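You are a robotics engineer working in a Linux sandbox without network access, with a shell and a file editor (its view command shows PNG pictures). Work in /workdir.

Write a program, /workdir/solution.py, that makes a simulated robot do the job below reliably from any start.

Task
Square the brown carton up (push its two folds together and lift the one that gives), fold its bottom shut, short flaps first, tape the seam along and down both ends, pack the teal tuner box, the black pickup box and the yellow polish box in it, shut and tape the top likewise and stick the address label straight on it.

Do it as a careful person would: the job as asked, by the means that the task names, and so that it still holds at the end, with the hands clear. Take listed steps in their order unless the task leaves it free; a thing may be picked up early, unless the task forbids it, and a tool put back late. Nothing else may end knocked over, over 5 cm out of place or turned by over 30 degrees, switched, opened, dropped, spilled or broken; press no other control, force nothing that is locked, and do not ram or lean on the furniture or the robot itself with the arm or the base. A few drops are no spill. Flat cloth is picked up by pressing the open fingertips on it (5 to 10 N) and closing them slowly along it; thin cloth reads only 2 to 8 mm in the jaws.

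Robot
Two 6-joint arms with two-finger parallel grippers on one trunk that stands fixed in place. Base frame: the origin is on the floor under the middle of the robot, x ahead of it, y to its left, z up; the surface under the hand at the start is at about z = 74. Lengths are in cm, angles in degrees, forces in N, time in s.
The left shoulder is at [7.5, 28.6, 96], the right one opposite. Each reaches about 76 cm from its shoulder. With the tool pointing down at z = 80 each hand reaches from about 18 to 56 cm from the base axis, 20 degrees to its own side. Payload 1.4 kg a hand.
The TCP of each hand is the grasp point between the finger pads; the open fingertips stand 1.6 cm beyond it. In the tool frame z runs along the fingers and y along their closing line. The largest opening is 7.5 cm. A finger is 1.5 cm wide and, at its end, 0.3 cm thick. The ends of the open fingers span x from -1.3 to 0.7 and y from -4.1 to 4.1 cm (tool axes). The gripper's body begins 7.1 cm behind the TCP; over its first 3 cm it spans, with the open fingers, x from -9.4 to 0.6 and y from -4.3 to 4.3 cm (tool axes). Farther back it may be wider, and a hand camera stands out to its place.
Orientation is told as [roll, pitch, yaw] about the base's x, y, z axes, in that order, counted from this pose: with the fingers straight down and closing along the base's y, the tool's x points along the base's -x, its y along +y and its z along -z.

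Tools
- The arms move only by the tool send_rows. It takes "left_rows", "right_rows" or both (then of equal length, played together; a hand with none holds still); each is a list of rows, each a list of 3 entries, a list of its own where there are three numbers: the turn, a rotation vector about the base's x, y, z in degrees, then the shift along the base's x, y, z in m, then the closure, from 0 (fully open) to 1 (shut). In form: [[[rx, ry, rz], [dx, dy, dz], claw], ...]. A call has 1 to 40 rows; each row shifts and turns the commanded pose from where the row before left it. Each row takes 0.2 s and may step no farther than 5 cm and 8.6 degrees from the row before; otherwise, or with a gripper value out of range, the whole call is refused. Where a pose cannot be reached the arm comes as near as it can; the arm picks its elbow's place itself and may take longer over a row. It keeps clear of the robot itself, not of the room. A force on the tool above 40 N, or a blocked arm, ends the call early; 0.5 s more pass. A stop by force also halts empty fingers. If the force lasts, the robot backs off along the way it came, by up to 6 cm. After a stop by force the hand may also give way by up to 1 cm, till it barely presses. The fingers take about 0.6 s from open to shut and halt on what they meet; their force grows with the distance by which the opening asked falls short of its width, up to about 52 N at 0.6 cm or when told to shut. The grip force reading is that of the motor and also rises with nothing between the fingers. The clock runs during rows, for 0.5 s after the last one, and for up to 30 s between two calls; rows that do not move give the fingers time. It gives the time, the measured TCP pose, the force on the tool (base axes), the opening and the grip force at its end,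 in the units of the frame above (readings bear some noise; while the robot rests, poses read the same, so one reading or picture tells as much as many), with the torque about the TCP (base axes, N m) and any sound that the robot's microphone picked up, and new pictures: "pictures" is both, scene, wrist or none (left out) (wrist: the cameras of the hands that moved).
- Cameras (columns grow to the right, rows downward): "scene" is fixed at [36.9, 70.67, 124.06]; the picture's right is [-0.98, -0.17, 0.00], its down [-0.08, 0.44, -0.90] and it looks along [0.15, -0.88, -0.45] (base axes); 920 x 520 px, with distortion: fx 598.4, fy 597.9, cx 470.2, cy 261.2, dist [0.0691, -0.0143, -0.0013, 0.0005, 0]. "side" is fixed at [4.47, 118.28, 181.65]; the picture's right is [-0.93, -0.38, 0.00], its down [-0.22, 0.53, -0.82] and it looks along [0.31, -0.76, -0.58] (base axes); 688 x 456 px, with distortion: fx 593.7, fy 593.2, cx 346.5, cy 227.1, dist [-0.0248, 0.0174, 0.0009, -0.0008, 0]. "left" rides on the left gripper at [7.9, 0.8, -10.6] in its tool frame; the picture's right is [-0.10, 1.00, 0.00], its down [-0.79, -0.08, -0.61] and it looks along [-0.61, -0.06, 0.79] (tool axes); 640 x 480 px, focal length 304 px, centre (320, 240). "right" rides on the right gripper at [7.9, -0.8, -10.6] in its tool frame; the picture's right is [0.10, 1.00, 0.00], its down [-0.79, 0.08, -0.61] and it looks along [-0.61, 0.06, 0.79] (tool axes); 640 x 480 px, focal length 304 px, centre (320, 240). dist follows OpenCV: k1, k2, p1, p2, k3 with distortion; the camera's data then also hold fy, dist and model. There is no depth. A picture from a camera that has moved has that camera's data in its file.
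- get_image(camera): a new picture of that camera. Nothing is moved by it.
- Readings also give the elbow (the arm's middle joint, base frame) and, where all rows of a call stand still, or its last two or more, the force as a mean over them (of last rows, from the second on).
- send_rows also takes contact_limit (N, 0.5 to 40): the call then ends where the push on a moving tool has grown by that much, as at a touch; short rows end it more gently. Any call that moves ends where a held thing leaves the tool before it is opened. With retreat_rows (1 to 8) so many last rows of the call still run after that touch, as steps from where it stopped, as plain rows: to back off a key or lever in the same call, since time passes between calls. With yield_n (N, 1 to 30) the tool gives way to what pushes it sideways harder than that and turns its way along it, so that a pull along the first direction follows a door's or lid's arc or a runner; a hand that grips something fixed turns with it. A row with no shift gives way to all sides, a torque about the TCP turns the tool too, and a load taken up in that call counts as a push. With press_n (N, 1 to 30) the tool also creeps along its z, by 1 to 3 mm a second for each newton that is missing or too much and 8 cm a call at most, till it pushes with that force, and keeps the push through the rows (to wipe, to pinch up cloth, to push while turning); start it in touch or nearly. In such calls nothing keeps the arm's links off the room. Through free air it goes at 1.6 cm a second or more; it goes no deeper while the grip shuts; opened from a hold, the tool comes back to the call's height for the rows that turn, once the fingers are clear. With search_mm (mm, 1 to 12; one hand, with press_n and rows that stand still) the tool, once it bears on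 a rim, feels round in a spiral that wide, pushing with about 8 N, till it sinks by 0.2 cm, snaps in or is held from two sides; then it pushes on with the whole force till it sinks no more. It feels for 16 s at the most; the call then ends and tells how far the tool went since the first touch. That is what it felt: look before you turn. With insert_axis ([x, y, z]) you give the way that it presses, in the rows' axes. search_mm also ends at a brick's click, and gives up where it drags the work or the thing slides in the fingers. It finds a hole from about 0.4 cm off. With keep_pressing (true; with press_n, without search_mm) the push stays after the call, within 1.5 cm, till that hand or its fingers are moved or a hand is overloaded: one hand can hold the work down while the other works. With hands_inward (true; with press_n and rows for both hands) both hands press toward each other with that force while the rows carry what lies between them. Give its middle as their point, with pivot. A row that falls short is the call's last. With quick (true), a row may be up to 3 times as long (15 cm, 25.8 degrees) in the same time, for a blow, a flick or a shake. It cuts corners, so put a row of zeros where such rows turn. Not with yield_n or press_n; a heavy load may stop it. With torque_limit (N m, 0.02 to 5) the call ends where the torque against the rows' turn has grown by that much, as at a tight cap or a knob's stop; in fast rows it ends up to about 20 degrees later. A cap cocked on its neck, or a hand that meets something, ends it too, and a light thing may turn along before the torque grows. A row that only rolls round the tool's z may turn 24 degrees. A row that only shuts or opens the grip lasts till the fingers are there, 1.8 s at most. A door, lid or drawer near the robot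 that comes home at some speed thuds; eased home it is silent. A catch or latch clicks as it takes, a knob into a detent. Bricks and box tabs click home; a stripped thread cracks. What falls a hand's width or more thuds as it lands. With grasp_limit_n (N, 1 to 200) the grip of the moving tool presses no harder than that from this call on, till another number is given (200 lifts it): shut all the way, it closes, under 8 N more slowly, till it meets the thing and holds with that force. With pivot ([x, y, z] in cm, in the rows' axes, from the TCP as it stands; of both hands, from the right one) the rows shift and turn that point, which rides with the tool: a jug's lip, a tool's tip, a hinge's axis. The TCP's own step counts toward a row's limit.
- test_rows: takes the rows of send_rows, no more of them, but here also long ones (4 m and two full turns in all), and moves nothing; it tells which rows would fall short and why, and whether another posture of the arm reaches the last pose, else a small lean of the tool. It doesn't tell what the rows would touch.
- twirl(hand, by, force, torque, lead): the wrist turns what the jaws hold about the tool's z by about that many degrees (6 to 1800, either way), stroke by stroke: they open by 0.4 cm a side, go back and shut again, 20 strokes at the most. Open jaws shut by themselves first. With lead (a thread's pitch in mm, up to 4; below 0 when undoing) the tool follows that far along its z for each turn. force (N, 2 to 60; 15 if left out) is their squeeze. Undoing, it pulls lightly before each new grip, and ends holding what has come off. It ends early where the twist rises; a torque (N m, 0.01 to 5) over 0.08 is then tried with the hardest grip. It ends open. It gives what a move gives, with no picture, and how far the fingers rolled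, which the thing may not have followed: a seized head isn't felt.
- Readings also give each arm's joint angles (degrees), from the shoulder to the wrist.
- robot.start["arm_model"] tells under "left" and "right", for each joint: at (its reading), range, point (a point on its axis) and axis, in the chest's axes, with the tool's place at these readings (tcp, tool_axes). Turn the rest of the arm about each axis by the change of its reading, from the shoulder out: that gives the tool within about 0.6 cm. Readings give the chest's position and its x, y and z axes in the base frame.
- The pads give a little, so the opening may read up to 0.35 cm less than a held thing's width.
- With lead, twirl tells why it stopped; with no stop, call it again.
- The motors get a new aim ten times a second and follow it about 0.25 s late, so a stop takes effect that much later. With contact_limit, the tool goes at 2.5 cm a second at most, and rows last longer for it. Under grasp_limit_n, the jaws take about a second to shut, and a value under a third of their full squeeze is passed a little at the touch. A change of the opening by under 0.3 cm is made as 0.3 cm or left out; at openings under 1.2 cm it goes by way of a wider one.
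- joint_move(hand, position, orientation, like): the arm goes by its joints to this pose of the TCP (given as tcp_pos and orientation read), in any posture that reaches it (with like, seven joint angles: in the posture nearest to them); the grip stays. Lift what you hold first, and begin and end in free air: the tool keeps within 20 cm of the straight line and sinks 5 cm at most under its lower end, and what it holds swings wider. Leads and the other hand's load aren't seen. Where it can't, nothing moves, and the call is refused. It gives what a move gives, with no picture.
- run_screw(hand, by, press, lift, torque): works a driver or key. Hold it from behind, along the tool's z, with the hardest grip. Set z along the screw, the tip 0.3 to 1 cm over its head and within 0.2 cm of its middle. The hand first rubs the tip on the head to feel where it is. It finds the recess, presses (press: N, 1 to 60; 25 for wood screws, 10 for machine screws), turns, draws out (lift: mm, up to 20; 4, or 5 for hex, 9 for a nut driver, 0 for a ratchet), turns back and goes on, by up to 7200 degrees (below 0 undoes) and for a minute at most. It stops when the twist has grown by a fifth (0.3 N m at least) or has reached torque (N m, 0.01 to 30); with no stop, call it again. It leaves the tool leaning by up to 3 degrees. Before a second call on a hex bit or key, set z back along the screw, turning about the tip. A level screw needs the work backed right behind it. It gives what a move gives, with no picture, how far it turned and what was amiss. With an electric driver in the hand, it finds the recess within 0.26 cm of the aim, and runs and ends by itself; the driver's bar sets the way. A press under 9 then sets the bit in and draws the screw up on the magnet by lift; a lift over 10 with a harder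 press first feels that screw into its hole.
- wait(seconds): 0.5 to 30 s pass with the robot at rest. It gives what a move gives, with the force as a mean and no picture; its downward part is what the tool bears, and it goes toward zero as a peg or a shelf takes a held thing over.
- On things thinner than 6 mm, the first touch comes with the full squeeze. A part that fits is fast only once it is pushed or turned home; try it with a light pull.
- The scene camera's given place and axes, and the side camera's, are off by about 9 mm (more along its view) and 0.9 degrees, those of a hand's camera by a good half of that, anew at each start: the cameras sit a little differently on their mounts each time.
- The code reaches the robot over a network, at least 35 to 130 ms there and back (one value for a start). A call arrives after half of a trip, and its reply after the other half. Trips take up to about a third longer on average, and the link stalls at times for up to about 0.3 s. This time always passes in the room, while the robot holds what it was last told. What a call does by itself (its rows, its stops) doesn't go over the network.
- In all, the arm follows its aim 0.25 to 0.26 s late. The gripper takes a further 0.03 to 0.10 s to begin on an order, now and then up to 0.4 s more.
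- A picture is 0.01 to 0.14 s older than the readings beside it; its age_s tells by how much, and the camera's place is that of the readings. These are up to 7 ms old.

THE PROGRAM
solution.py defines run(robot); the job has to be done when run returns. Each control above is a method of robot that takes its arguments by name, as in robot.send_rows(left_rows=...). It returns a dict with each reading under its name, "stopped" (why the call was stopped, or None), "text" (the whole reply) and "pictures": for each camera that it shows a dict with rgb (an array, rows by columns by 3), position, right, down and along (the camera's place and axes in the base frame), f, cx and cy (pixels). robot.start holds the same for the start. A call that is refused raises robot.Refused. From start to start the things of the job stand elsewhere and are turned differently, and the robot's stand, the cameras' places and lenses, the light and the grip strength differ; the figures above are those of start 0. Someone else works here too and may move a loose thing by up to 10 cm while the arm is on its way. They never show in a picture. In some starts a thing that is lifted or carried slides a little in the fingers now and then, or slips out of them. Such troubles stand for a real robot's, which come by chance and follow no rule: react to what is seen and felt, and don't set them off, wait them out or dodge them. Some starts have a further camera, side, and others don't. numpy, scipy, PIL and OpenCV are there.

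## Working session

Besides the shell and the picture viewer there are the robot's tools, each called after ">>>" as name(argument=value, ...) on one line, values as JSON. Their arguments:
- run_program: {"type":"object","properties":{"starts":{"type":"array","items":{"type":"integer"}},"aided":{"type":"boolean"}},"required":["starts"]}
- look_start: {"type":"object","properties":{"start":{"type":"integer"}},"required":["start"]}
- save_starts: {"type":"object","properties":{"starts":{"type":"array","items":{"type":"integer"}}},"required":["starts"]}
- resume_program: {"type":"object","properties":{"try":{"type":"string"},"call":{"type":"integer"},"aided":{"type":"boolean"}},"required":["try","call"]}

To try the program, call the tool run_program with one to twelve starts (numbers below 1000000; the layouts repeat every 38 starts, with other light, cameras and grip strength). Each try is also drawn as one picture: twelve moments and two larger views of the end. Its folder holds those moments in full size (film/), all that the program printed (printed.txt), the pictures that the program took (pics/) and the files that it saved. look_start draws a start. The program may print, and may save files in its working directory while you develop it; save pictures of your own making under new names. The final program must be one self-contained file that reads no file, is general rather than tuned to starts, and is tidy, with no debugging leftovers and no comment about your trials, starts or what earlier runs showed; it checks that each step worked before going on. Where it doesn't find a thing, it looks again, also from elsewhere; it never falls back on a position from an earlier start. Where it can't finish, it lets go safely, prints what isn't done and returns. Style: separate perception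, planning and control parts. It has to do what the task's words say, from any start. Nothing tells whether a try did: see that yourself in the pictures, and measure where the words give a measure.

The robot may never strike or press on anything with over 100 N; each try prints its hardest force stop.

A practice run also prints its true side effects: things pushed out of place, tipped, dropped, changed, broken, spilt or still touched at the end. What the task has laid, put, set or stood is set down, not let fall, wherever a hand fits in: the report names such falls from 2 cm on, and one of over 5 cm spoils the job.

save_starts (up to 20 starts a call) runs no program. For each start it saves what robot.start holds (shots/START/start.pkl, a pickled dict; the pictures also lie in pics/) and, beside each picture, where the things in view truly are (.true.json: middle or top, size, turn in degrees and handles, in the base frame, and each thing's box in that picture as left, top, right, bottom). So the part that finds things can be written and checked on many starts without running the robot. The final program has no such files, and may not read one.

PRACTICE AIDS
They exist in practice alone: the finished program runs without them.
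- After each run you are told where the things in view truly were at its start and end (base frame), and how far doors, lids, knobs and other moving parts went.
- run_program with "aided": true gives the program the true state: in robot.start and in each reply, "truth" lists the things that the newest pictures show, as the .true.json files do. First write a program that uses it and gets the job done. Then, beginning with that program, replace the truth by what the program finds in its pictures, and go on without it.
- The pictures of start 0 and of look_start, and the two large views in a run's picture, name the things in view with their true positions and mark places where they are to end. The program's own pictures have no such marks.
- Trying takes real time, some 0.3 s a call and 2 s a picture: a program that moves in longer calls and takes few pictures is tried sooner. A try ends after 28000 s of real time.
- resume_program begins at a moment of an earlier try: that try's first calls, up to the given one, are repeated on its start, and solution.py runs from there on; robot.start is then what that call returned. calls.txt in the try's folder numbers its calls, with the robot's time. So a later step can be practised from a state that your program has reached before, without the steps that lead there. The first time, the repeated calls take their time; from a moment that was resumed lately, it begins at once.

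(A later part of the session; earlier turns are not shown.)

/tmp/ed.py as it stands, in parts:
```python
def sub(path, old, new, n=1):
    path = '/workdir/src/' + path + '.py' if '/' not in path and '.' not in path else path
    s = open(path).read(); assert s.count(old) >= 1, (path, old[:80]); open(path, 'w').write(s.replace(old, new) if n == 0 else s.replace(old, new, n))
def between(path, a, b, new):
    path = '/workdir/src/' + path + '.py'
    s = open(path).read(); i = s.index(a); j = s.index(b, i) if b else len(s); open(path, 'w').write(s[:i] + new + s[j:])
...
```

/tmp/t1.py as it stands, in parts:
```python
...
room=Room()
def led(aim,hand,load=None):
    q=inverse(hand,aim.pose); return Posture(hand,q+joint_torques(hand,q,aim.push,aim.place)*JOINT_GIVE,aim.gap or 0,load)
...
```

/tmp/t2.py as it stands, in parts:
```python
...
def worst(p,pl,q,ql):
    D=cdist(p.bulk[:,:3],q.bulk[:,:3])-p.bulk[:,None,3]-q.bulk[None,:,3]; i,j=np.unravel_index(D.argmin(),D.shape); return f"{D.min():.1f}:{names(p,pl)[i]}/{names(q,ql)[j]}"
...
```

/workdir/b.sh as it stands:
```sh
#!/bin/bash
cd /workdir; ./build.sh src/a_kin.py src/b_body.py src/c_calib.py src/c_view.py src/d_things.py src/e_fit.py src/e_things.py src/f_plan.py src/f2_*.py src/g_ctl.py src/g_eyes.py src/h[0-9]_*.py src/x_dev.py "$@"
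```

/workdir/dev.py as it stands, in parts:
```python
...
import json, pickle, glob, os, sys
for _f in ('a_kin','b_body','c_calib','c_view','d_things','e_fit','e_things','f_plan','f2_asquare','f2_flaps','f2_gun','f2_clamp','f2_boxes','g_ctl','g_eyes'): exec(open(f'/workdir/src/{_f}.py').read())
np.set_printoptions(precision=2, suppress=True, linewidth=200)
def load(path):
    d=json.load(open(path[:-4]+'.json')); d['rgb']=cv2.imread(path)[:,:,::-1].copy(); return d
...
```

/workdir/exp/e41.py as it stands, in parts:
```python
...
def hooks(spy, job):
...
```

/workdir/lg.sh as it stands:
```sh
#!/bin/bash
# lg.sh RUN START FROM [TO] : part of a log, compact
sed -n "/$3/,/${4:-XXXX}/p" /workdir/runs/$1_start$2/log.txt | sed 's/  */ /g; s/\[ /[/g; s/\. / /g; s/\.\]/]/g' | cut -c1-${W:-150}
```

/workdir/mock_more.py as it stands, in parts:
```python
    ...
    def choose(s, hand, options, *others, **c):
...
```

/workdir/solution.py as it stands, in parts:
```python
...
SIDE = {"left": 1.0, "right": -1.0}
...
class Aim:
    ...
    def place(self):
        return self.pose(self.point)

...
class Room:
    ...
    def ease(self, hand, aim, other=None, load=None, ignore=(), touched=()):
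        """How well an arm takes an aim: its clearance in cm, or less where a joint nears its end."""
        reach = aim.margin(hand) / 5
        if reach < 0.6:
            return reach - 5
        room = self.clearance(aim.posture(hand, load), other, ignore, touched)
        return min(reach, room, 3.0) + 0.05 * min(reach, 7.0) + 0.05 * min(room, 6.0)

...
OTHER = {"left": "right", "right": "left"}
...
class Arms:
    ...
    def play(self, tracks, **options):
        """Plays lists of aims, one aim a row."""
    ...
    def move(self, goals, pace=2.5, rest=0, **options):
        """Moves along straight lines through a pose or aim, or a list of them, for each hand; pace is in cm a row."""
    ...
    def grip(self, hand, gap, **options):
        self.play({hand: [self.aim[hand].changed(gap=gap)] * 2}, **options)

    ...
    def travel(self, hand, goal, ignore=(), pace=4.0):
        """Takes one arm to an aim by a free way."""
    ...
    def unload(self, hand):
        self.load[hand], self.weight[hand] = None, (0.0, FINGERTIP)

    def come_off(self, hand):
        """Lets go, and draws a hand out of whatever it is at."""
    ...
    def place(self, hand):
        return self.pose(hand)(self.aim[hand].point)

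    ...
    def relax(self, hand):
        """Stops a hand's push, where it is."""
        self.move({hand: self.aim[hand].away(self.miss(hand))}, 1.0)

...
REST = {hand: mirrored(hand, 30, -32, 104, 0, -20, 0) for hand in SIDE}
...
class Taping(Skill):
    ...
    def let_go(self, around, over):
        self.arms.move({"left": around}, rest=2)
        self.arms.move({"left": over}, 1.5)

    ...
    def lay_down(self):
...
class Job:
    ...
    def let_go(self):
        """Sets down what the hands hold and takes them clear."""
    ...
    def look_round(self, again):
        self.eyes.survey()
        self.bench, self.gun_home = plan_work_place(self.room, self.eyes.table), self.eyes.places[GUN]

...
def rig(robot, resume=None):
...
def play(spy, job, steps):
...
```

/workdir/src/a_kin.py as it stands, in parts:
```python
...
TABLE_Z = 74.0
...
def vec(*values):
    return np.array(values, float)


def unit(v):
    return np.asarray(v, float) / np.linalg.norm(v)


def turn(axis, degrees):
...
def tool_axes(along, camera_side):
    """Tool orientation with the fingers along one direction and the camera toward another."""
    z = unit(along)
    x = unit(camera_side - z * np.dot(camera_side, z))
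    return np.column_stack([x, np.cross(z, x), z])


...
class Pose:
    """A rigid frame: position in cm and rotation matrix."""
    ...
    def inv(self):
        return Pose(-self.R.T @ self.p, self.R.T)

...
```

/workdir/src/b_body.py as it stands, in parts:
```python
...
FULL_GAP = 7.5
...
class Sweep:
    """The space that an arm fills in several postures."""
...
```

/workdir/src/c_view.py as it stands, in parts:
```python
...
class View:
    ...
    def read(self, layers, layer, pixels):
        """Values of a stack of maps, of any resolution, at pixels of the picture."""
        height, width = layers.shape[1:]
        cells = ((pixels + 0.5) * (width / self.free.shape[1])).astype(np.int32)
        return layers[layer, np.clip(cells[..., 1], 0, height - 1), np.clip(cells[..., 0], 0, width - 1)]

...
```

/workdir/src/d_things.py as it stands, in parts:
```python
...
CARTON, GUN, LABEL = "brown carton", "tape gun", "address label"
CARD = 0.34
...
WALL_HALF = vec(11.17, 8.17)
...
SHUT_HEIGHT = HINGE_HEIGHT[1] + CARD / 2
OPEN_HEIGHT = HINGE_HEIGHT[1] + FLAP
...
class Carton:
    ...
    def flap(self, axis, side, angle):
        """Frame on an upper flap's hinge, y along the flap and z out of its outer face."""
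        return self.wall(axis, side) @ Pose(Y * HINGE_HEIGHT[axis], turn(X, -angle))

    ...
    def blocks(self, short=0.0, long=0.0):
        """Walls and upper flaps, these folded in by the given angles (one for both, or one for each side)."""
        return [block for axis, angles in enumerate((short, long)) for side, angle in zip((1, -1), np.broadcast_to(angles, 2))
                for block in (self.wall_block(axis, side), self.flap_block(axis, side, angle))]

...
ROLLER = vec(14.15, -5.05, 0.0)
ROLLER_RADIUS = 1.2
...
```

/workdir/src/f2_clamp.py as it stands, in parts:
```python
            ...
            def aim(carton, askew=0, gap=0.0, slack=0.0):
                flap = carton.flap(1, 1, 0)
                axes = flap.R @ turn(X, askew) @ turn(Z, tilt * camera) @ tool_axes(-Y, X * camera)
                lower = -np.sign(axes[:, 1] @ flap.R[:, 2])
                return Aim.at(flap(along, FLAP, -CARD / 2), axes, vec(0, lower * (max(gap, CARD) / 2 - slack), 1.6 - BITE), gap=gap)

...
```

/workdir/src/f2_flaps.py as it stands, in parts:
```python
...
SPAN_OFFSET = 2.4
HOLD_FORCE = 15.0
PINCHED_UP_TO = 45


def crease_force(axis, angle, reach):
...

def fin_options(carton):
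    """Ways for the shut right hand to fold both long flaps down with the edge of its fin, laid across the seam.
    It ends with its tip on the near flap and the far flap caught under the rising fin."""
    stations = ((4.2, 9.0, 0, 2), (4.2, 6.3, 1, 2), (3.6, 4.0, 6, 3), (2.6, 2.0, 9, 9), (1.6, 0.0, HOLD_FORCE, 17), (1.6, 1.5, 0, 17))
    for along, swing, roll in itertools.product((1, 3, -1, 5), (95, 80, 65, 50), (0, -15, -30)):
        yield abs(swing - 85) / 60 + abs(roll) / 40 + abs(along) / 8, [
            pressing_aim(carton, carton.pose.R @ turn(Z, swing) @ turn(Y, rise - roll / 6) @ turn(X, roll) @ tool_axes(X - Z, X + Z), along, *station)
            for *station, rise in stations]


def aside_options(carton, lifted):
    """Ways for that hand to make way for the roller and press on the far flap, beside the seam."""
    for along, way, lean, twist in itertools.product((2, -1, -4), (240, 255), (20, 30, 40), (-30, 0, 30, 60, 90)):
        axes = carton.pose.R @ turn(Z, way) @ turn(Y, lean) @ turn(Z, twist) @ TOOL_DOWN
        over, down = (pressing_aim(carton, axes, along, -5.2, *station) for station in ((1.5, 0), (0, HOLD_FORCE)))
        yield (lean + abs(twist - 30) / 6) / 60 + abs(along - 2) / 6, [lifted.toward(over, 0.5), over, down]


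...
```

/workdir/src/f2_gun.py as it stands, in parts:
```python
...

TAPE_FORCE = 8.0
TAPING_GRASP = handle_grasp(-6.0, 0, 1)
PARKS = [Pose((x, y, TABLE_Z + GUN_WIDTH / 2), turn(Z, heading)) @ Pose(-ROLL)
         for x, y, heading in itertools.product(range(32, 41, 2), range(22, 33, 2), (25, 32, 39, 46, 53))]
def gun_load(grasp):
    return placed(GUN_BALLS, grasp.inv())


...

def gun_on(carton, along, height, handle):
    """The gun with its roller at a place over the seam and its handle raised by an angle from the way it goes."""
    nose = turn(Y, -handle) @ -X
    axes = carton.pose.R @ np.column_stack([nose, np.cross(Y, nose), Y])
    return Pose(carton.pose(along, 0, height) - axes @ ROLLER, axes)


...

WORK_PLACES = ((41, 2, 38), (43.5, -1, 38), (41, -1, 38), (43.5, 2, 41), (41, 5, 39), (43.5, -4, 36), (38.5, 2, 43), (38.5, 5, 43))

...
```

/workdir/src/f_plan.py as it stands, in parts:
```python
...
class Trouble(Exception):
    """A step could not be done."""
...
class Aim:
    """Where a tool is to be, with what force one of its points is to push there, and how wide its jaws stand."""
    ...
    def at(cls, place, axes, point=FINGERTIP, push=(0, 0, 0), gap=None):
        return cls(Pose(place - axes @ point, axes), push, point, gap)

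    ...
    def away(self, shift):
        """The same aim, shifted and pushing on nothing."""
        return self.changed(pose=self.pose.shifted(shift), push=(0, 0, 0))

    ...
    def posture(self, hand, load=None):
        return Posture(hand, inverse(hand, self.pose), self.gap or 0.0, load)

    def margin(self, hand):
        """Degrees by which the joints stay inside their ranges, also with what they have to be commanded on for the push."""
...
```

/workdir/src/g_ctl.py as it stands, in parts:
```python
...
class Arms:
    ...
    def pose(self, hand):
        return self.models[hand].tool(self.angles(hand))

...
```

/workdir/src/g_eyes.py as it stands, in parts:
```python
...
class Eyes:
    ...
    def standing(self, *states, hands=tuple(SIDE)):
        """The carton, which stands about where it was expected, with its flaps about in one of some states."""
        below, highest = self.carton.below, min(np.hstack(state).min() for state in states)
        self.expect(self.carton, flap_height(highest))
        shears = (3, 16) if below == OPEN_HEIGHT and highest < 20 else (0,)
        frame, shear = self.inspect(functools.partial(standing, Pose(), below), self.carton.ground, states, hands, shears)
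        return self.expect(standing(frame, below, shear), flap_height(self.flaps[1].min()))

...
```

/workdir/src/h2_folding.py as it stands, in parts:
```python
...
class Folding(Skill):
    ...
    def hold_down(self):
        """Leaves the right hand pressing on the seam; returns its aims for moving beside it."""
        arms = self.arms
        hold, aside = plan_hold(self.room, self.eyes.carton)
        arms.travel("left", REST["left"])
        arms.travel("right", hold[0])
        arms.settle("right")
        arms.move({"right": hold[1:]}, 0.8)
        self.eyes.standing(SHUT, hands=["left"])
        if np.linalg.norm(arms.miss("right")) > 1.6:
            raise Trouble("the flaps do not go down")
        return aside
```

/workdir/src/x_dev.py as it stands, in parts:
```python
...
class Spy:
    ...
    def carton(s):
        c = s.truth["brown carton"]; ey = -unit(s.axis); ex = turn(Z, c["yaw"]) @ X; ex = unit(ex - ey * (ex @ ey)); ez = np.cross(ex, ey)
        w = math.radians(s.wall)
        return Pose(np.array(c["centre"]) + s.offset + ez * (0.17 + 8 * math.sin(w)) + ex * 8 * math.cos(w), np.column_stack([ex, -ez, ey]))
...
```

```bash
cd /workdir && cat ed.py && cat > /tmp/p.py <<'E'
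from ed import *
between('f2_flaps','def fin_options(carton):','def aside_options(carton, lifted):','''def holding_aim(carton, along, stagger, lean, near, far, force):
    """The open right hand with a fingertip on each long flap, the far one farther along the seam by stagger."""
    tips = [carton.flap(1, side, angle)(0, HOLD_REACH, CARD / 2) + carton.pose.R[:, 0] * (along - side * stagger / 2)
            for side, angle in ((1, near), (-1, far))]
    closing, gap = unit(tips[0] - tips[1]), min(FULL_GAP, np.linalg.norm(tips[0] - tips[1]))
    if far < HOLD_ANGLES[0][1]:
        closing = turn(carton.pose.R[:, 0], (HOLD_ANGLES[0][1] - far) * 0.75) @ closing
    axes = turn(closing, -lean) @ tool_axes(np.cross(closing, np.cross(closing, Z)), np.cross(Z, closing))
    return Aim.at(tips[1] + closing * gap / 2, axes, vec(0.7, 0, 1.6), -Z * force, gap)


def hold_options(carton, stations):
    """Ways to press both long flaps down, the far one first; stations are (near angle, far angle, force)."""
    for along, stagger, lean in itertools.product((5, 3, 7, 1), (3.0, 3.8), (42, 34, 48)):
        aims = [holding_aim(carton, along, stagger, lean, *station) for station in stations]
        yield abs(along - 5) / 8 + abs(stagger - 3) / 2 + abs(lean - 42) / 30, [aims[0].away(Z * 4)] + aims + [aims[-1].away(Z * 1.5)]


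''')
sub('f2_flaps','HOLD_FORCE = 15.0\n','HOLD_FORCE = 15.0\nHOLD_REACH = 6.7\nHOLD_ANGLES = ((36, 58, 4.5), (56, 66, 7.0), (74, 78, 10.0), (90, 90, HOLD_FORCE))\n')
between('f2_gun','def gun_on(','WORK_PLACES =','''def gun_on(carton, along, height, handle, tilt):
    """The gun with its roller at a place over the seam, its handle raised by an angle from the way it goes and tilted to the left."""
    nose = turn(Y, -handle) @ -X
    axes = carton.pose.R @ turn(X, -tilt) @ np.column_stack([nose, np.cross(Y, nose), Y])
    return Pose(carton.pose(along, 0, height) - axes @ ROLLER, axes)


def roller_aim(carton, along, height, handle, ahead=0.0, up=0.0):
    """The left hand's aim that puts the roller at a place over the seam and presses it ahead and up.
    Beside the right wall the gun leans away from the other arm."""
    gun = gun_on(carton, along, height, handle, np.interp(along, (-12, -10, -6.8, -1), (GUN_TILT, GUN_TILT / 2, GUN_TILT / 3, 0)))
    return Aim(gun @ TAPING_GRASP, carton.pose.R @ vec(ahead, 0, up), TAPING_GRASP.inv()(ROLLER), 0.0)


def taping_strokes(carton):
    """The aims of the strokes that lay the tape up the right wall, along the seam and down the left wall, and cut it."""
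    end, top, press = WALL_HALF[0] + CARD / 2 + ROLLER_RADIUS, SHUT_HEIGHT + ROLLER_RADIUS, TAPE_FORCE
    strokes = {"near": [(-end - 3, 0.6, 88), (-end - 0.6, 0.6, 88)],
               "start": [(-end, 0.6, 88, press)],
               "up": [(-end, 0.2, 88, press), (-end, 4.4, 88, press)],
               "over": [(-end - 0.4, 4.4, 88), (-end - 0.4, top + 1.8, 88), (-10, top + 1.8, 88), (-10, top, 88, 0, -press - 2),
                        (-6.8, top, 86, 0, -press - 2)],
               "along": [(-1, top, 68, 0, -press - 1), (5, top, 52, 0, -press), (9.9, top, 42, 0, -press)],
               "down": [(9.9, top + 0.7, 42), (end + 0.7, top + 0.7, 38), (end + 0.6, 4.3, 36), (end, 4.3, 36, -press), (end, 0.3, 36, -press)],
               "cut": [(end, -0.7, 38, -4), (end, -0.7, 58, -4), (end + 3, -0.2, 52)]}
    return {name: [roller_aim(carton, *station) for station in stations] for name, stations in strokes.items()}


def plan_hold(room, carton, far):
    """The right hand's aims that hold the flaps down and those that make way, clear of the left hand's strokes with the gun."""
    strokes = taping_strokes(carton)
    if min(aim.margin("left") for aims in strokes.values() for aim in aims) < 3:
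        raise Trouble("the carton stands where it cannot be taped")
    early, late = (Sweep([aim.posture("left", gun_load(TAPING_GRASP)) for name in names for aim in strokes[name]])
                   for names in (("near", "up", "over"), ("along", "down", "cut")))
    waiting, conditions = strokes["over"][-1].posture("left", gun_load(TAPING_GRASP)), dict(ignore=[CARTON], least=0.5, enough=3.0)
    stations = [(36, min(far, 50) - 3, 0.0), *HOLD_ANGLES]
    touched = [carton.blocks(90, (max(45, near), max(36, far))) for near, far, _ in stations[:1] + stations + stations[-1:]]
    hold = room.choose("right", hold_options(carton, stations), [None] * len(stations) + [early, waiting], touched=touched, **conditions)
    return hold[:-1], hold[-1:] + room.choose("right", aside_options(carton, hold[-1]), [waiting, waiting, late], **conditions)


''')
sub('f2_gun','TAPE_FORCE = 8.0\n','TAPE_FORCE = 8.0\nGUN_TILT = 7.0\n')
sub('h2_folding','plan_hold(self.room, self.eyes.carton)','plan_hold(self.room, self.eyes.carton, self.eyes.flaps[1, 1])')
E
python3 /tmp/p.py; cat > /tmp/t3.py <<'E'
exec(open('/tmp/t2.py').read().split('for x,y,h in ((43.5')[0])
for x,y,h in ((43.5,-1,38),(42,-3.5,34),(41,2,38),(38.5,2,43),(37.6,2.6,40),(43.5,2,33)):
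  for below in (OPEN_HEIGHT,SHUT_HEIGHT):
    c=standing(Pose((x,y,TABLE_Z),turn(Z,h)),below); S=taping_strokes(c)
    try: hold,aside=plan_hold(room,c,33)
    except Trouble as e:
        print((x,y,h),below,e); stations=[(36,30,0.0),*HOLD_ANGLES]; aims=next(hold_options(c,stations))[1]
        touched = [c.blocks(90, (max(45, near), max(36, far))) for near, far, _ in stations[:1] + stations + stations[-1:]]
        for a,t in zip(aims,touched): print('    ',c.pose.inv()(a.place),round(a.gap,1),why(room,'right',a,touched=t))
        continue
    a=hold[-1]; K=c.pose.inv()
    print((x,y,h),below,K(a.place),round(a.gap,1),K.R@a.pose.R[:,2],[round(b.margin('right')) for b in hold],'L',min(round(b.margin('left')) for s in S.values() for b in s))
    print('    ',[worst(led(a,'right'),None,led(b,'left',L),L) for b in (S['near'][0],S['up'][0],S['up'][1],*S['over'][1:])])
    print('    ',K(aside[-1].place),K.R@aside[-1].pose.R[:,2],[worst(led(b,'right'),None,led(S['over'][-1],'left',L),L) for b in aside],[worst(led(aside[-1],'right'),None,led(b,'left',L),L) for b in S['along']])
E
OMP_NUM_THREADS=1 python3 /tmp/t3.py | sed "s/np.float64//g; s/[()']//g"
```

```text
def sub(path, old, new, n=1):
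    path = '/workdir/src/' + path + '.py' if '/' not in path and '.' not in path else path
    s = open(path).read(); assert s.count(old) >= 1, (path, old[:80]); open(path, 'w').write(s.replace(old, new) if n == 0 else s.replace(old, new, n))
def between(path, a, b, new):
    path = '/workdir/src/' + path + '.py'
    s = open(path).read(); i = s.index(a); j = s.index(b, i) if b else len(s); open(path, 'w').write(s[:i] + new + s[j:])
def app(path, new): open('/workdir/src/' + path + '.py', 'a').write(new)
43.5, -1, 38 13.2 [5.   0.   5.27] 4.2 [ 0.52  0.53 -0.67] [17, 28, 37, 33, 31, 38] L 32
     [3.4:fore7/gun16, 3.7:fore8/gun16, 2.2:fing/gun25, 2.0:fore7/fing, 1.1:fore8/fing, 1.3:fore8/gun16, 1.8:fore10/gun17]
     [ 2.   -5.2   5.27] [ 0.32  0.56 -0.77] [1.5:fore10/gun16, 5.1:fore9/gun16, 4.5:hand3/gun8, 5.3:hand3/gun10] [5.4:hand3/gun2, 6.6:hand1/gun2, 9.6:hand0/gun2]
43.5, -1, 38 5.27 [5.   0.   5.27] 4.2 [ 0.52  0.53 -0.67] [38, 47, 53, 49, 46, 51] L 12
     [5.1:fore7/gun16, 3.9:fing/gun25, 2.0:fing/gun25, 3.0:fore7/gun17, 1.6:fore8/fing, 1.9:fore8/gun16, 1.9:fore10/gun16]
     [-1.   -5.2   5.27] [ 0.13  0.48 -0.87] [1.8:fore10/gun16, 4.7:fore9/gun16, 6.0:hand3/gun8, 6.8:hand3/gun8] [5.2:hand1/gun12, 5.4:hand0/gun0, 7.6:hand0/gun2]
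42, -3.5, 34 13.2 [5.   0.   5.27] 4.2 [ 0.52  0.53 -0.67] [30, 42, 50, 47, 46, 52] L 29
     [4.2:fore7/gun16, 4.0:fing/gun25, 2.2:fing/gun25, 2.7:fore7/fing, 1.6:fore8/fing, 1.8:fore8/gun16, 2.0:fore10/gun16]
     [ 2.   -5.2   5.27] [ 0.32  0.56 -0.77] [1.6:wr0/gun16, 5.4:fore9/gun16, 4.5:hand3/gun8, 5.2:hand3/gun10] [5.3:hand3/gun2, 6.5:hand1/gun2, 9.6:hand0/gun2]
42, -3.5, 34 5.27 [5.   0.   5.27] 4.2 [ 0.52  0.53 -0.67] [52, 55, 58, 54, 51, 52] L 12
     [6.0:fore7/gun16, 3.8:fing/gun25, 2.0:fing/gun25, 3.6:fore7/gun17, 2.0:fore9/fing, 2.3:fore9/gun16, 2.1:fore10/gun16]
     [ 2.   -5.2   5.27] [ 0.13  0.48 -0.87] [1.8:wr0/gun16, 5.1:fore9/gun16, 6.5:hand3/gun10, 6.5:fore2/gun16] [5.1:hand1/gun12, 4.6:hand1/gun2, 6.2:hand0/gun2]
41, 2, 38 13.2 [5.   0.   5.27] 4.2 [ 0.52  0.53 -0.67] [22, 33, 40, 38, 36, 42] L 28
     [4.6:fore7/gun16, 4.0:fing/gun25, 2.3:fing/gun25, 3.2:fore8/fing, 2.0:fore9/fing, 2.4:fore9/gun16, 2.4:wr0/gun17]
     [ 2.   -5.2   5.27] [ 0.32  0.56 -0.77] [1.8:wr0/gun16, 5.8:fore9/gun16, 4.5:hand3/gun8, 5.2:hand3/gun10] [5.2:hand3/gun2, 6.6:hand1/gun2, 9.7:hand0/gun2]
41, 2, 38 5.27 [5.   0.   5.27] 4.8 [ 0.41  0.53 -0.74] [24, 33, 39, 36, 34, 40] L 10
     [5.7:fore2/gun16, 4.7:fing/gun12, 2.9:fing/gun25, 3.9:fore6/gun17, 2.3:fore7/gun17, 2.5:fore8/gun16, 1.7:fore9/gun16]
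     [-1.   -5.2   5.27] [ 0.13  0.48 -0.87] [2.2:fore10/gun16, 5.2:fore9/gun16, 6.0:hand3/gun8, 6.7:hand3/gun8] [5.1:hand1/gun14, 5.3:hand0/gun0, 7.7:hand0/gun2]
38.5, 2, 43 13.2 [5.   0.   5.27] 4.2 [ 0.52  0.53 -0.67] [26, 38, 46, 43, 41, 47] L 29
     [4.0:fore7/gun16, 4.2:fore8/gun16, 2.5:fing/gun25, 2.5:fore7/fing, 1.4:fore8/fing, 1.7:fore8/gun16, 2.0:fore10/gun17]
     [ 2.   -5.2   5.27] [ 0.32  0.56 -0.77] [1.7:fore10/gun16, 5.3:fore9/gun16, 4.3:hand3/gun8, 5.3:hand3/gun10] [5.6:hand3/gun2, 6.6:hand1/gun2, 9.6:hand0/gun2]
38.5, 2, 43 5.27 [5.   0.   5.27] 4.2 [ 0.52  0.53 -0.67] [48, 55, 57, 53, 50, 51] L 9
     [5.8:fore7/gun16, 4.0:fing/gun12, 2.3:fing/gun25, 3.4:fore7/gun17, 1.9:fore9/fing, 2.2:fore8/gun16, 2.1:fore10/gun16]
     [ 2.   -5.2   5.27] [ 0.13  0.48 -0.87] [1.9:wr0/gun16, 4.9:fore9/gun16, 6.3:hand3/gun8, 6.4:fore2/gun16] [5.3:hand1/gun12, 4.7:hand1/gun2, 6.2:hand0/gun2]
37.6, 2.6, 40 13.2 [ 5.   -0.    5.27] 4.8 [ 0.41  0.53 -0.74] [13, 24, 32, 30, 29, 36] L 25
     [4.8:fore2/gun16, 4.9:fing/gun12, 3.3:fing/gun25, 3.3:fore7/fing, 1.8:fore8/fing, 2.0:fore8/gun16, 1.7:fore9/gun16]
     [ 2.   -5.2   5.27] [ 0.32  0.56 -0.77] [1.9:fore10/gun16, 5.9:fore9/gun16, 4.4:hand3/gun8, 5.2:hand3/gun10] [5.3:hand3/gun2, 6.6:hand1/gun2, 9.7:hand0/gun2]
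37.6, 2.6, 40 5.27 [ 5.   -0.    5.27] 4.2 [ 0.47  0.48 -0.74] [39, 48, 54, 52, 51, 57] L 9
     [6.5:fore7/gun16, 4.2:fing/gun12, 2.7:fing/gun25, 3.7:fore7/gun17, 2.1:fore8/gun17, 2.4:fore9/gun16, 1.4:fore10/gun16]
     [ 2.   -5.2   5.27] [ 0.13  0.48 -0.87] [1.5:wr0/gun16, 5.3:fore9/gun16, 6.4:hand3/gun8, 6.8:hand3/gun10] [5.2:hand1/gun12, 4.6:hand1/gun2, 6.2:hand0/gun2]
43.5, 2, 33 13.2 [ 5.   -0.    5.27] 4.2 [ 0.52  0.53 -0.67] [18, 29, 35, 32, 31, 37] L 19
     [5.4:fore7/gun16, 3.4:fing/gun25, 1.7:fing/gun21, 3.9:fore8/fing, 2.6:fore9/fing, 3.0:fore9/gun16, 2.6:wr0/gun17]
     [ 2.   -5.2   5.27] [ 0.32  0.56 -0.77] [2.0:wr0/gun16, 6.2:hand3/gun12, 4.4:hand3/gun8, 5.1:hand3/gun10] [4.9:hand3/gun2, 6.6:hand1/gun2, 9.7:hand0/gun2]
43.5, 2, 33 5.27 [ 5.   -0.    5.27] 4.2 [ 0.47  0.48 -0.74] [24, 33, 38, 35, 34, 40] L 10
     [6.1:fore7/gun16, 4.0:fing/gun25, 2.2:fing/gun25, 4.0:fore8/fing, 2.2:fore9/fing, 2.4:fore9/gun16, 1.7:fore10/gun16]
     [-1.   -5.2   5.27] [ 0.13  0.48 -0.87] [1.6:wr0/gun16, 5.3:fore9/gun16, 5.8:hand3/gun8, 6.6:hand3/gun8] [4.8:hand1/gun14, 5.2:hand0/gun0, 7.7:hand0/gun2]
```

```bash
cd /workdir && cat > /tmp/p.py <<'E'
from ed import *
sub('f2_gun','np.interp(along, (-12, -10, -6.8, -1), (GUN_TILT, GUN_TILT / 2, GUN_TILT / 3, 0))','np.interp(along, (-10, -1), (GUN_TILT, 0))')
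E
python3 /tmp/p.py; cat src/h4_packing.py src/h1_carton.py
```

```text
# ---------------------------------------------------------------- control: the boxes and the label

BOX_GRIP = 25.0


class Packing(Skill):
    """Puts the boxes into the carton with the right hand."""

    def pack(self, name):
        for _ in range(6):
            grasp, pick, berth = plan_packing(self.room, self.eyes.carton, name, self.eyes.places[name], self.arms.posture("left"))
            if self.pick_up(name, grasp, pick) and self.put_in(name, berth):
                return
        raise Trouble(f"the hand does not get hold of the {name}")

    def holds(self, name):
        return abs(self.arms.gap("right") - BOXES[name][1]) < 0.6

    def pick_up(self, name, grasp, aims):
        arms = self.arms
        arms.travel("right", aims[0])
        if not self.eyes.stays(name, "right"):
            return False
        arms.move({"right": aims[1]}, 1.2)
        arms.settle("right")
        arms.grip("right", 0.0, grasp_limit_n=BOX_GRIP)
        if not self.holds(name):
            arms.move({"right": aims[1]}, rest=2)
            arms.move({"right": aims[0]}, 1.5)
            return False
        self.eyes.forget(name)
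        arms.load["right"] = placed(box_balls(BOXES[name]), grasp.inv())
        arms.move({"right": aims[2].changed(gap=0.0)}, 1.5)
        return True

    def put_in(self, name, aims):
        arms, down = self.arms, [aim.changed(gap=0.0) for aim in aims[:5]]
        arms.travel("right", down[0])
        arms.move({"right": down[1:4]}, 1.5)
        arms.settle("right")
        arms.move({"right": down[4].changed(push=-Z * 3)}, 0.5)
        arms.grip("right", aims[5].gap + 0.2)
        arms.load["right"] = None
        arms.move({"right": aims[5:]}, 1.5)
        return True


class Labelling(Skill):
    """Peels the label off its feeder with the right hand and sticks it on the carton with both."""

    def peel(self):
        arms, eyes = self.arms, self.eyes
        for _ in range(4):
            style, aims, spot = plan_label(self.room, eyes.carton, eyes.places[LABEL], arms.posture("left"))
            arms.travel("right", aims[0])
            if not eyes.stays(LABEL, "right"):
                continue
            arms.settle("right")
            arms.move({"right": aims[1]}, 0.8)
            arms.settle("right")
            arms.grip("right", 0.0, grasp_limit_n=FULL_GRIP)
            arms.move({"right": aims[2]}, 0.5)
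            arms.move({"right": aims[3]}, 0.8)
            arms.load["right"] = placed(LABEL_BALLS, label_grasp(20, *style).inv())
            return style, spot
        raise Trouble("the hand does not get hold of it")

    def lay(self, style, spot):
        arms = self.arms
        lay, dabs = plan_laying(self.room, self.eyes.carton, spot, style)
        arms.travel("right", lay[0])
        arms.settle("right")
        arms.load["right"] = None
        arms.move({"right": lay[1:4]}, 0.8)
        arms.travel("left", dabs[0].away(Z * 2))
        arms.settle("left")
        arms.move({"left": dabs[:5]}, 0.8)
        arms.move({"right": lay[4]}, rest=2)
        arms.move({"right": lay[5]}, 0.6)
        arms.move({"right": lay[6], "left": dabs[5]}, 1.5)
        arms.travel("right", REST["right"])

    def press(self, spot):
        arms = self.arms
        dabs = self.room.choose("left", dab_options(spot, sum(DAB_ROWS, [])), arms.posture("right"), ignore=[CARTON])
        arms.travel("left", dabs[0].away(Z))
        arms.settle("left")
        arms.move({"left": dabs + [dabs[-1].away(Z * 4)]}, 0.8)


# ---------------------------------------------------------------- control: squaring and carrying the carton

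SQUARE_ENOUGH = 11


class Skill:
    def __init__(self, eyes):
        self.eyes, self.arms, self.room = eyes, eyes.arms, eyes.room

    def spread(self):
        """How far apart the points are with which the two hands work."""
        return float(np.linalg.norm(self.arms.place("left") - self.arms.place("right")))


class Squaring(Skill):
    """Opens the flat carton to a square tube."""

    def go(self, stages, stage, pace, hands=tuple(SIDE)):
        """Goes through a stage, or as far as the card lets the hands; what came of it is seen afterwards."""
        with contextlib.suppress(Halted):
            self.arms.move({hand: stages[hand][stage] for hand in hands}, pace)

    def square(self):
        """Returns the frame of the front wall, on which the tube lies."""
        for tip in TIP_HEIGHTS:
            stages, after = self.approach(tip)
            self.go(stages, "squeeze", 0.35)
            self.go(stages, "pop", 0.5)
            if 35.3 < self.spread() < 37.0:
                break
            self.give_up(stages)
        else:
            raise Trouble("its fold does not give")
        self.go(stages, "raise", 0.9)
        self.go(stages, "leave", 2.0)
        self.go(stages, "bend", 1.0, ["right"])
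        self.go(stages, "release", 1.0, ["right"])
        return after

    def true_up(self, middle):
        """Bends the tube over again while it leans. Returns the level frame under its middle."""
        for tries_left in (2, 1, 0):
            middle, shear = self.eyes.tube(middle)
            if shear < SQUARE_ENOUGH:
                return middle
            if tries_left:
                self.arms.travel("left", REST["left"])
                stages = plan_bending(self.room, middle, shear, self.arms.posture("left"))
                self.arms.travel("right", stages["again"][0])
                for stage in ("again", "bend", "release"):
                    self.go({"right": stages}, stage, 1.0, ["right"])
                middle = under_middle(middle, -shear)
        raise Trouble("it does not stay square")

    def approach(self, tip):
        """Brings the fingertips to both folds; a carton that lies too near the robot is dragged away between them."""
        arms, eyes = self.arms, self.eyes
        for _ in range(6):
            found = eyes.places[CARTON]
            stages, flat, after = plan_squaring(self.room, found, tip)
            for hand in SIDE:
                arms.travel(hand, stages[hand]["above"][0])
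            if not eyes.stays(CARTON, *SIDE):
                continue
            self.go(stages, "beside", 1.2)
            arms.settle(*SIDE, within=0.1)
            if found.gap(flat)[0] > 0.5:
                self.go(stages, "drag", 0.5)
            if found.gap(flat)[0] < 2.0:
                return stages, after
            arms.move({hand: [arms.aim[hand].away(-flat.R[:, 0] * SIDE[hand] + Z * up) for up in (0.5, 8)] for hand in SIDE}, 1.2)
            eyes.note(CARTON, flat)
            eyes.locate(CARTON, [arms.look(hand) for hand in SIDE])
        raise Trouble("it does not stay in its place")

    def give_up(self, stages):
        """Lowers a fold that has not given, or lets go of one that has slipped, and lifts both hands off."""
        arms, held = self.arms, stages["right"]["squeeze"][-1]
        if self.spread() > 37.0:
            arms.move({"right": [held.changed(push=held.push / 2), stages["right"]["squeeze"][0]]}, 0.8)
        for hand in SIDE:
            arms.relax(hand)
        arms.move({hand: arms.aim[hand].away(Z * 6) for hand in SIDE}, 1.2)


class Carrying(Skill):
    """Moves the carton by pressing it between both hands."""

    def clamp(self, aims, firm):
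        """Takes both hands through their aims at the end walls. Returns whether they held the carton all the way."""
        arms = self.arms

        def go(part, pace):
            arms.move({hand: aims[hand][part] for hand in SIDE}, pace)

        for hand in SIDE:
            arms.travel(hand, aims[hand][0])
        go(1, 1.2)
        arms.settle(*SIDE)
        go(slice(2, 4), 0.4)
        held = not firm or max(np.linalg.norm(arms.miss(hand)) for hand in SIDE) < 1.8
        for k in range(4, len(aims["left"]) - 2, 2):
            if held:
                go(slice(k, min(k + 2, len(aims["left"]) - 2)), 1.0)
                held = not firm or self.spread() > 2 * END_FACE - 1.6
        arms.move({hand: [aim.away(-unit(aim.push) * out) for out in (0, 2.5)] for hand, aim in arms.aim.items()}, 0.7)
        return held

    def stand_up(self, goal):
        """Sets the lying tube on its top end, as near to a level frame as can be."""
        arms, eyes = self.arms, self.eyes
        hand, stages, carton = plan_standing_up(self.room, eyes.carton, goal)
        arms.travel(OTHER[hand], REST[OTHER[hand]])
        arms.travel(hand, stages["near"][0])
        arms.move({hand: stages["about"]}, 1.2)
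        arms.settle(hand)
        arms.move({hand: stages["hook"][0]}, 0.5, rest=2, grasp_limit_n=FULL_GRIP)
        arms.move({hand: stages["hook"][1:]}, 1.0)
        arms.grip(hand, 0.0)
        self.set_down(hand, stages, carton)

    def set_down(self, hand, stages, carton):
        """Carries the carton by the flap that a hand holds, lets it down and looks at it."""
        arms = self.arms
        arms.move({hand: stages["carry"]}, 1.2)
        arms.settle(hand)
        arms.move({hand: stages["down"]}, 0.7)
        arms.grip(hand, stages["off"][0].gap)
        arms.move({hand: stages["off"]}, 1.5)
        self.eyes.expect(carton)
        self.eyes.standing(UPRIGHT)

    def shift(self, goal):
        """Brings the standing carton to a level frame, hanging from one of its upper flaps."""
        arms, eyes = self.arms, self.eyes
        for _ in range(4):
            shift, spin = eyes.carton.ground.gap(goal)
            if shift < 1.0 and spin < 3:
                return
            hand, stages, carton = plan_shift(self.room, eyes.carton, goal)
            arms.travel(OTHER[hand], REST[OTHER[hand]])
            arms.travel(hand, stages["near"][0])
            arms.move({hand: stages["about"]}, 1.2)
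            arms.settle(hand)
            arms.grip(hand, 0.0, grasp_limit_n=FULL_GRIP)
            self.set_down(hand, stages, carton)

    def slew(self, heading):
        """Turns the carton, its upper end shut, where it stands."""
        for _ in range(3):
            if abs(wrap(self.eyes.carton.pose.yaw - heading)) < 8:
                return
            aims, carton = plan_slew(self.room, self.eyes.carton, heading)
            self.clamp(aims, firm=False)
            self.eyes.expect(carton)
            self.eyes.standing(SHUT)

    def turn_over(self):
        """Turns the carton from its open top on to its shut bottom."""
        self.slew(FACING_THE_ROBOT)
        aims, carton = plan_turning_over(self.room, self.eyes.carton)
        if not self.clamp(aims, firm=True):
            raise Trouble("the hands do not keep hold of it")
        self.eyes.expect(carton)
        self.eyes.standing(UPRIGHT)
```

```bash
cd /workdir && cat > /tmp/p.py <<'E'
from ed import *
between('g_ctl','    def come_off(self, hand):','    def place(self, hand):','''    def come_off(self, hand):
        """Draws a hand out of whatever it is at. It lets go first, unless it carries something."""
        if self.gap(hand) < 1.0:
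            self.unload(hand)
        with contextlib.suppress(Halted):
            self.relax(hand)
        with contextlib.suppress(Halted):
            if self.load[hand] is None and self.opening[hand] < self.gap(hand) - 0.1:
                self.grip(hand, min(FULL_GAP, self.gap(hand) + 2.0))
        aim, other = self.aim[hand], self.posture(OTHER[hand])
        ways = [unit(Z * up - aim.pose.R[:, 2] * back) for up, back in ((1, 1), (0.3, 1), (1, 0), (1, -0.5), (0, 1))]
        goals = [aim.away(way * distance) for distance in (8, 4) for way in ways]
        for goal in sorted(goals, key=lambda goal: -min(1.5, self.room.ease(hand, goal, other, self.load[hand], [CARTON])))[:3]:
            with contextlib.suppress(Halted):
                return self.move({hand: goal}, 1.5)

''')
between('h9_job','    def let_go(self):','    def look_round(','''    def let_go(self):
        """Takes the hands clear of the work, and lays the tape gun down."""
        arms = self.arms
        for hand in SIDE:
            arms.come_off(hand)
        for hand in ("right", "left") * 2:
            try:
                if hand == "left" and arms.load[hand] is not None:
                    self.taping.lay_down()
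                if arms.aim[hand].pose.gap(REST[hand].pose)[0] > 1:
                    arms.travel(hand, REST[hand])
            except Trouble:
                arms.come_off(hand)

''')
E
python3 /tmp/p.py; cat > exp/e45.py <<'E'
TRIES = 2
def run(robot):
    spy, job = rig(robot, "078_start14/tape"); hooks(spy, job); play(spy, job, "tape turn_over pack fold2 tape2 label tidy_up")
E
./b.sh exp/e41.py exp/e45.py && python3 -c "import ast;ast.parse(open('solution.py').read())" && grep -n "== tape" runs/078_start14/log.txt
```

```text
163:== tape from call 162 cpu 57
```

>>> resume_program(try="runs/078_start14", call=162, aided=true)

```text
start 14: the program ran to its end; ended at 424 s after 51 calls; force stops 0; side effects: none; picture: runs/079_start14/film.png
truly, at the start (base frame, cm): brown carton middle [47.8, 10.9, 74.2], turned -115.0 degrees; teal tuner box middle [43.5, -26.5, 76.0], turned -91.0 degrees; brown carton inside top [43.8, 12.8, 82.3], turned -115.0 degrees; black pickup box middle [33.6, -26.1, 75.7], turned -97.0 degrees; yellow polish box middle [52.6, -26.4, 75.7], turned 72.0 degrees; address label middle [63.3, -31.3, 81.5], turned -107.0 degrees; brown carton right wall middle [39.7, -6.3, 74.5], turned to 2.0 degrees (shut 90.0, open 0.0); brown carton back bottom flap middle [32.7, 0.3, 75.1], turned to 0.0 degrees (shut 90.0, open 0.0); brown carton front bottom flap middle [39.5, 14.8, 74.2], turned to 0.0 degrees (shut 90.0, open 0.0); brown carton left bottom flap middle [41.2, 17.3, 74.8], turned to 0.0 degrees (shut 90.0, open 0.0); brown carton right top flap middle [47.6, -10.1, 74.5], turned to -0.0 degrees (shut 90.0, open 0.0); brown carton back wall middle [41.0, -3.6, 75.1], turned to 178.0 degrees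 (shut 90.0, open 0.0); brown carton right bottom flap middle [31.8, -2.6, 74.5], turned to -0.0 degrees (shut 90.0, open 0.0); brown carton back top flap middle [49.2, -7.5, 75.1], turned to 0.0 degrees (shut 90.0, open 0.0); brown carton left wall middle [49.1, 13.6, 74.8], turned to 2.0 degrees (shut 90.0, open 0.0); brown carton front top flap middle [56.1, 7.0, 74.2], turned to 0.0 degrees (shut 90.0, open 0.0)
truly, at the end (base frame, cm): brown carton middle [34.7, 3.4, 87.1], turned -124.0 degrees; teal tuner box middle [43.5, -26.5, 76.0], turned -91.0 degrees; brown carton inside top [41.5, -1.2, 91.6], turned -124.0 degrees; black pickup box middle [33.6, -26.1, 75.7], turned -97.0 degrees; yellow polish box middle [52.6, -26.4, 75.7], turned 72.0 degrees; address label middle [63.3, -31.3, 81.5], turned -107.0 degrees; red tape gun middle [32.7, 26.3, 76.9], turned 53.0 degrees; brown carton right wall middle [35.2, -10.5, 87.1], turned to 89.4 degrees (shut 90.0, open 0.0); brown carton right bottom flap middle [37.5, -7.2, 92.0], turned to 87.7 degrees (shut 90.0, open 0.0); brown carton front bottom flap middle [36.9, 1.9, 95.2], turned to 42.0 degrees (shut 90.0, open 0.0); brown carton left bottom flap middle [45.4, 4.7, 92.0], turned to 87.0 degrees (shut 90.0, open 0.0); brown carton back bottom flap middle [45.5, -4.1, 94.7], turned to 52.2 degrees (shut 90.0, open 0.0); brown carton right top flap middle [35.2, -10.5, 78.4], turned to 0.0 degrees (shut 90.0, open 0.0); brown carton left wall middle [47.7, 8.0, 87.1], turned to 89.4 degrees (shut 90.0, open 0.0); grey bar magnet middle [37.5, 48.5, 74.4], turned -90.0 degrees; brown carton back wall middle [48.2, -5.9, 87.1], turned to 90.6 degrees (shut 90.0, open 0.0)
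truly, parts that move: brown carton right wall turns from 90 (shut) to 0 (open) degrees: 2 at the start, 2 to 135.1 on the way, 89.4 at the end; brown carton back bottom flap turns from 90 (shut) to 0 (open) degrees: 0 at the start, -2.1 to 90.3 on the way, 52.2 at the end; brown carton front bottom flap turns from 90 (shut) to 0 (open) degrees: 0 at the start, -1.4 to 87.6 on the way, 42 at the end; brown carton left bottom flap turns from 90 (shut) to 0 (open) degrees: 0 at the start, 0 to 94.3 on the way, 87 at the end; brown carton right top flap turns from 90 (shut) to 0 (open) degrees: -0 at the start, -0 to -0 on the way, 0 at the end; brown carton back wall turns from 90 (shut) to 0 (open) degrees: 178 at the start, 45 to 178 on the way, 90.6 at the end; brown carton right bottom flap turns from 90 (shut) to 0 (open) degrees: -0 at the start, -0 to 98 on the way, 87.7 at the end; brown carton back top flap turns from 90 (shut) to 0 (open) degrees: 0 at the start, -0.2 to 0.9 on the way, 0.1 at the end
trouble in tape the right hand has no room to work
```

```bash
cd /workdir && W=200 ./lg.sh 079 14 "== tape"
```

```text
== tape from call 162 cpu 1
#163 t331 l [30.7 32.3 102.4] F3 g4.48 w 89.8 
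#164 t333 r [48.3 1.8 104.2] F6 g7.45 w 89.8 
#165 t334 r [48.3 1.9 104.2] F3 g7.45 w 89.8 
#166 t335 r [48.4 1.9 103.9] F4 g7.45 w 89.8 
#167 t336 r [48.2 2.1 103.7] F4 g7.45 w 89.8 
#168 t340 r [46.7 2.8 92.5] F15 g4.29 w 89.4 
#169 t343 l [36.4 12.1 104.6] F3 g4.48 w 89.5 
 SEEN [42.1 -1.3 87.2] 55.2 shear 0 [90 90 45 90] agree 0.32 views 1 cpu 0.37
 TRUE [42.3 -0.9 87.1] 56.0 up 180 wall 89.5 B [90, 90, 43, 90] T [0, 0, 1, 0]
 after hold_down [0 0.1 -0.1] [0.3 -0.2 -0.2]
 TRUE [42.3 -0.9 87.1] 56.0 up 180 wall 89.5 B [90, 90, 43, 90] T [0, 0, 1, 0]
 swing [34 30] 53 cpu 0.07
#172 t347 l [38.5 31.7 80.7] F4 g6.0 w 89.5 
 agree [39 66]
 note tape gun [47.3 33.4] -1 err [0.1 -0 ] -0.2
 note tape gun [47.2 33.3] -1 err [-0.1 -0.1] 0.1
#174 t349 l [38.4 32 74.9] F2 g6.0 w 89.5 
#175 t350 l [38.4 31.8 74.8] F2 g6.0 w 89.5 
#176 t351 l [38.4 31.9 74.7] F3 g2.17 w 89.5 
#177 t355 l [28.7 18.6 74.7] F5 g2.17 w 89.5 
#178 t357 l [28.7 18.7 74.7] F0 g5.97 w 89.5 
#179 t358 l [28.6 18.5 80.8] F2 g5.97 w 89.5 
 note tape gun [32.5 26.5] 53 err [-0.3 -0.4] 1.0
 agree [29 65]
 note tape gun [32.8 26.8] 52 err [0 -0.1] -0.2
#181 t365 l [30.2 20.8 80.6] F3 g5.97 w 89.5 
 agree [30 39]
 note tape gun [32.7 26.7] 52 err [-0 -0.2] 0.4
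 note tape gun [32.8 26.8] 52 err [0 -0.1] -0.2
#183 t366 l [30.1 20.8 74.6] F2 g5.97 w 89.5 
#184 t367 l [30.3 20.8 74.7] F2 g5.97 w 89.5 
#185 t369 l [30.3 20.7 74.7] F1 g2.17 w 89.5 
#186 t371 l [30.1 20.9 81.9] F6 g2.17 w 89.5 
! MISHAP no free way for the left arm ['tape:2591', 'tape:2433', 'travel:1863', 'route:1064']
 TRUE [42.3 -0.9 87.1] 56.0 up 180 wall 89.5 B [90, 90, 43, 90] T [0, 0, 1, 0]
#188 t383 l [29.9 20.9 81.9] F5 g2.17 w 89.5 
#189 t385 l [30 21.1 89.8] F5 g2.17 w 89.5 
#190 t386 r [46.9 3.1 93.3] F3 g4.29 w 89.5 
#191 t388 r [45.9 0.4 100.2] F3 g4.29 w 89.4 
#192 t392 r [30.8 -32.2 102.7] F2 g4.29 w 89.4 
#193 t393 l [30.1 20.3 80.5] F3 g2.17 w 89.4 
#194 t394 l [30.1 20.5 80.7] F7 g2.17 w 89.4 
#195 t395 l [29.9 20.4 80.9] F6 g2.17 w 89.4 
#196 t396 l [29.9 20.5 81 ] F5 g2.17 w 89.4 
#197 t398 l [30 20.4 75.1] F2 g2.17 w 89.4 
#198 t399 l [30.1 20.7 75.1] F2 g5.97 w 89.4 
#199 t401 l [29.9 20.8 81 ] F2 g5.97 w 89.4 
 note tape gun [32.5 26.5] 53 err [-0.1 0.1] 0.0
 agree [27 28]
 note tape gun [32.5 26.2] 54 err [-0.1 -0.2] 0.7
#201 t405 l [30.7 32.1 102.6] F4 g5.97 w 89.4 
#202 t408 l [36.2 11.1 104.7] F3 g5.97 w 89.4 
#204 t411 r [36.1 -13.5 104.6] F4 g4.29 w 89.4 
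 SEEN [41.3 -1.2 87.2] 56.6 shear 0 [87 84 39 54] agree 0.16 views 2 cpu 0.78
 TRUE [41.3 -1.1 87.1] 56.0 up 180 wall 89.4 B [87, 88, 42, 52] T [0, 0, 1, 0]
! MISHAP the right hand has no room to work ['tape:2589', 'g:2677', 'hold_down:2344', 'plan_hold:1721', 'choose:1043']
 TRUE [41.3 -1.1 87.1] 56.0 up 180 wall 89.4 B [87, 88, 42, 52] T [0, 0, 1, 0]
#207 t413 l [36.2 11.1 104.6] F2 g5.97 w 89.4 
#208 t415 l [36.6 7.5 111.7] F5 g5.97 w 89.4 
#209 t416 r [36 -13.7 104.8] F3 g4.29 w 89.4 
#210 t418 r [36.4 -9.8 111.9] F5 g4.29 w 89.4 
#211 t421 r [30.8 -32.1 102.6] F3 g4.29 w 89.4 
#212 t424 l [30.9 32 102.3] F3 g5.97 w 89.4 
!! TROUBLE the right hand has no room to work ['do:2548', 'tape:2589', 'g:2677', 'hold_down:2344', 'plan_hold:1721', 'choose:1043']
 TRUE [41.3 -1.1 87.1] 56.0 up 180 wall 89.4 B [87, 88, 42, 52] T [0, 0, 1, 0]
```

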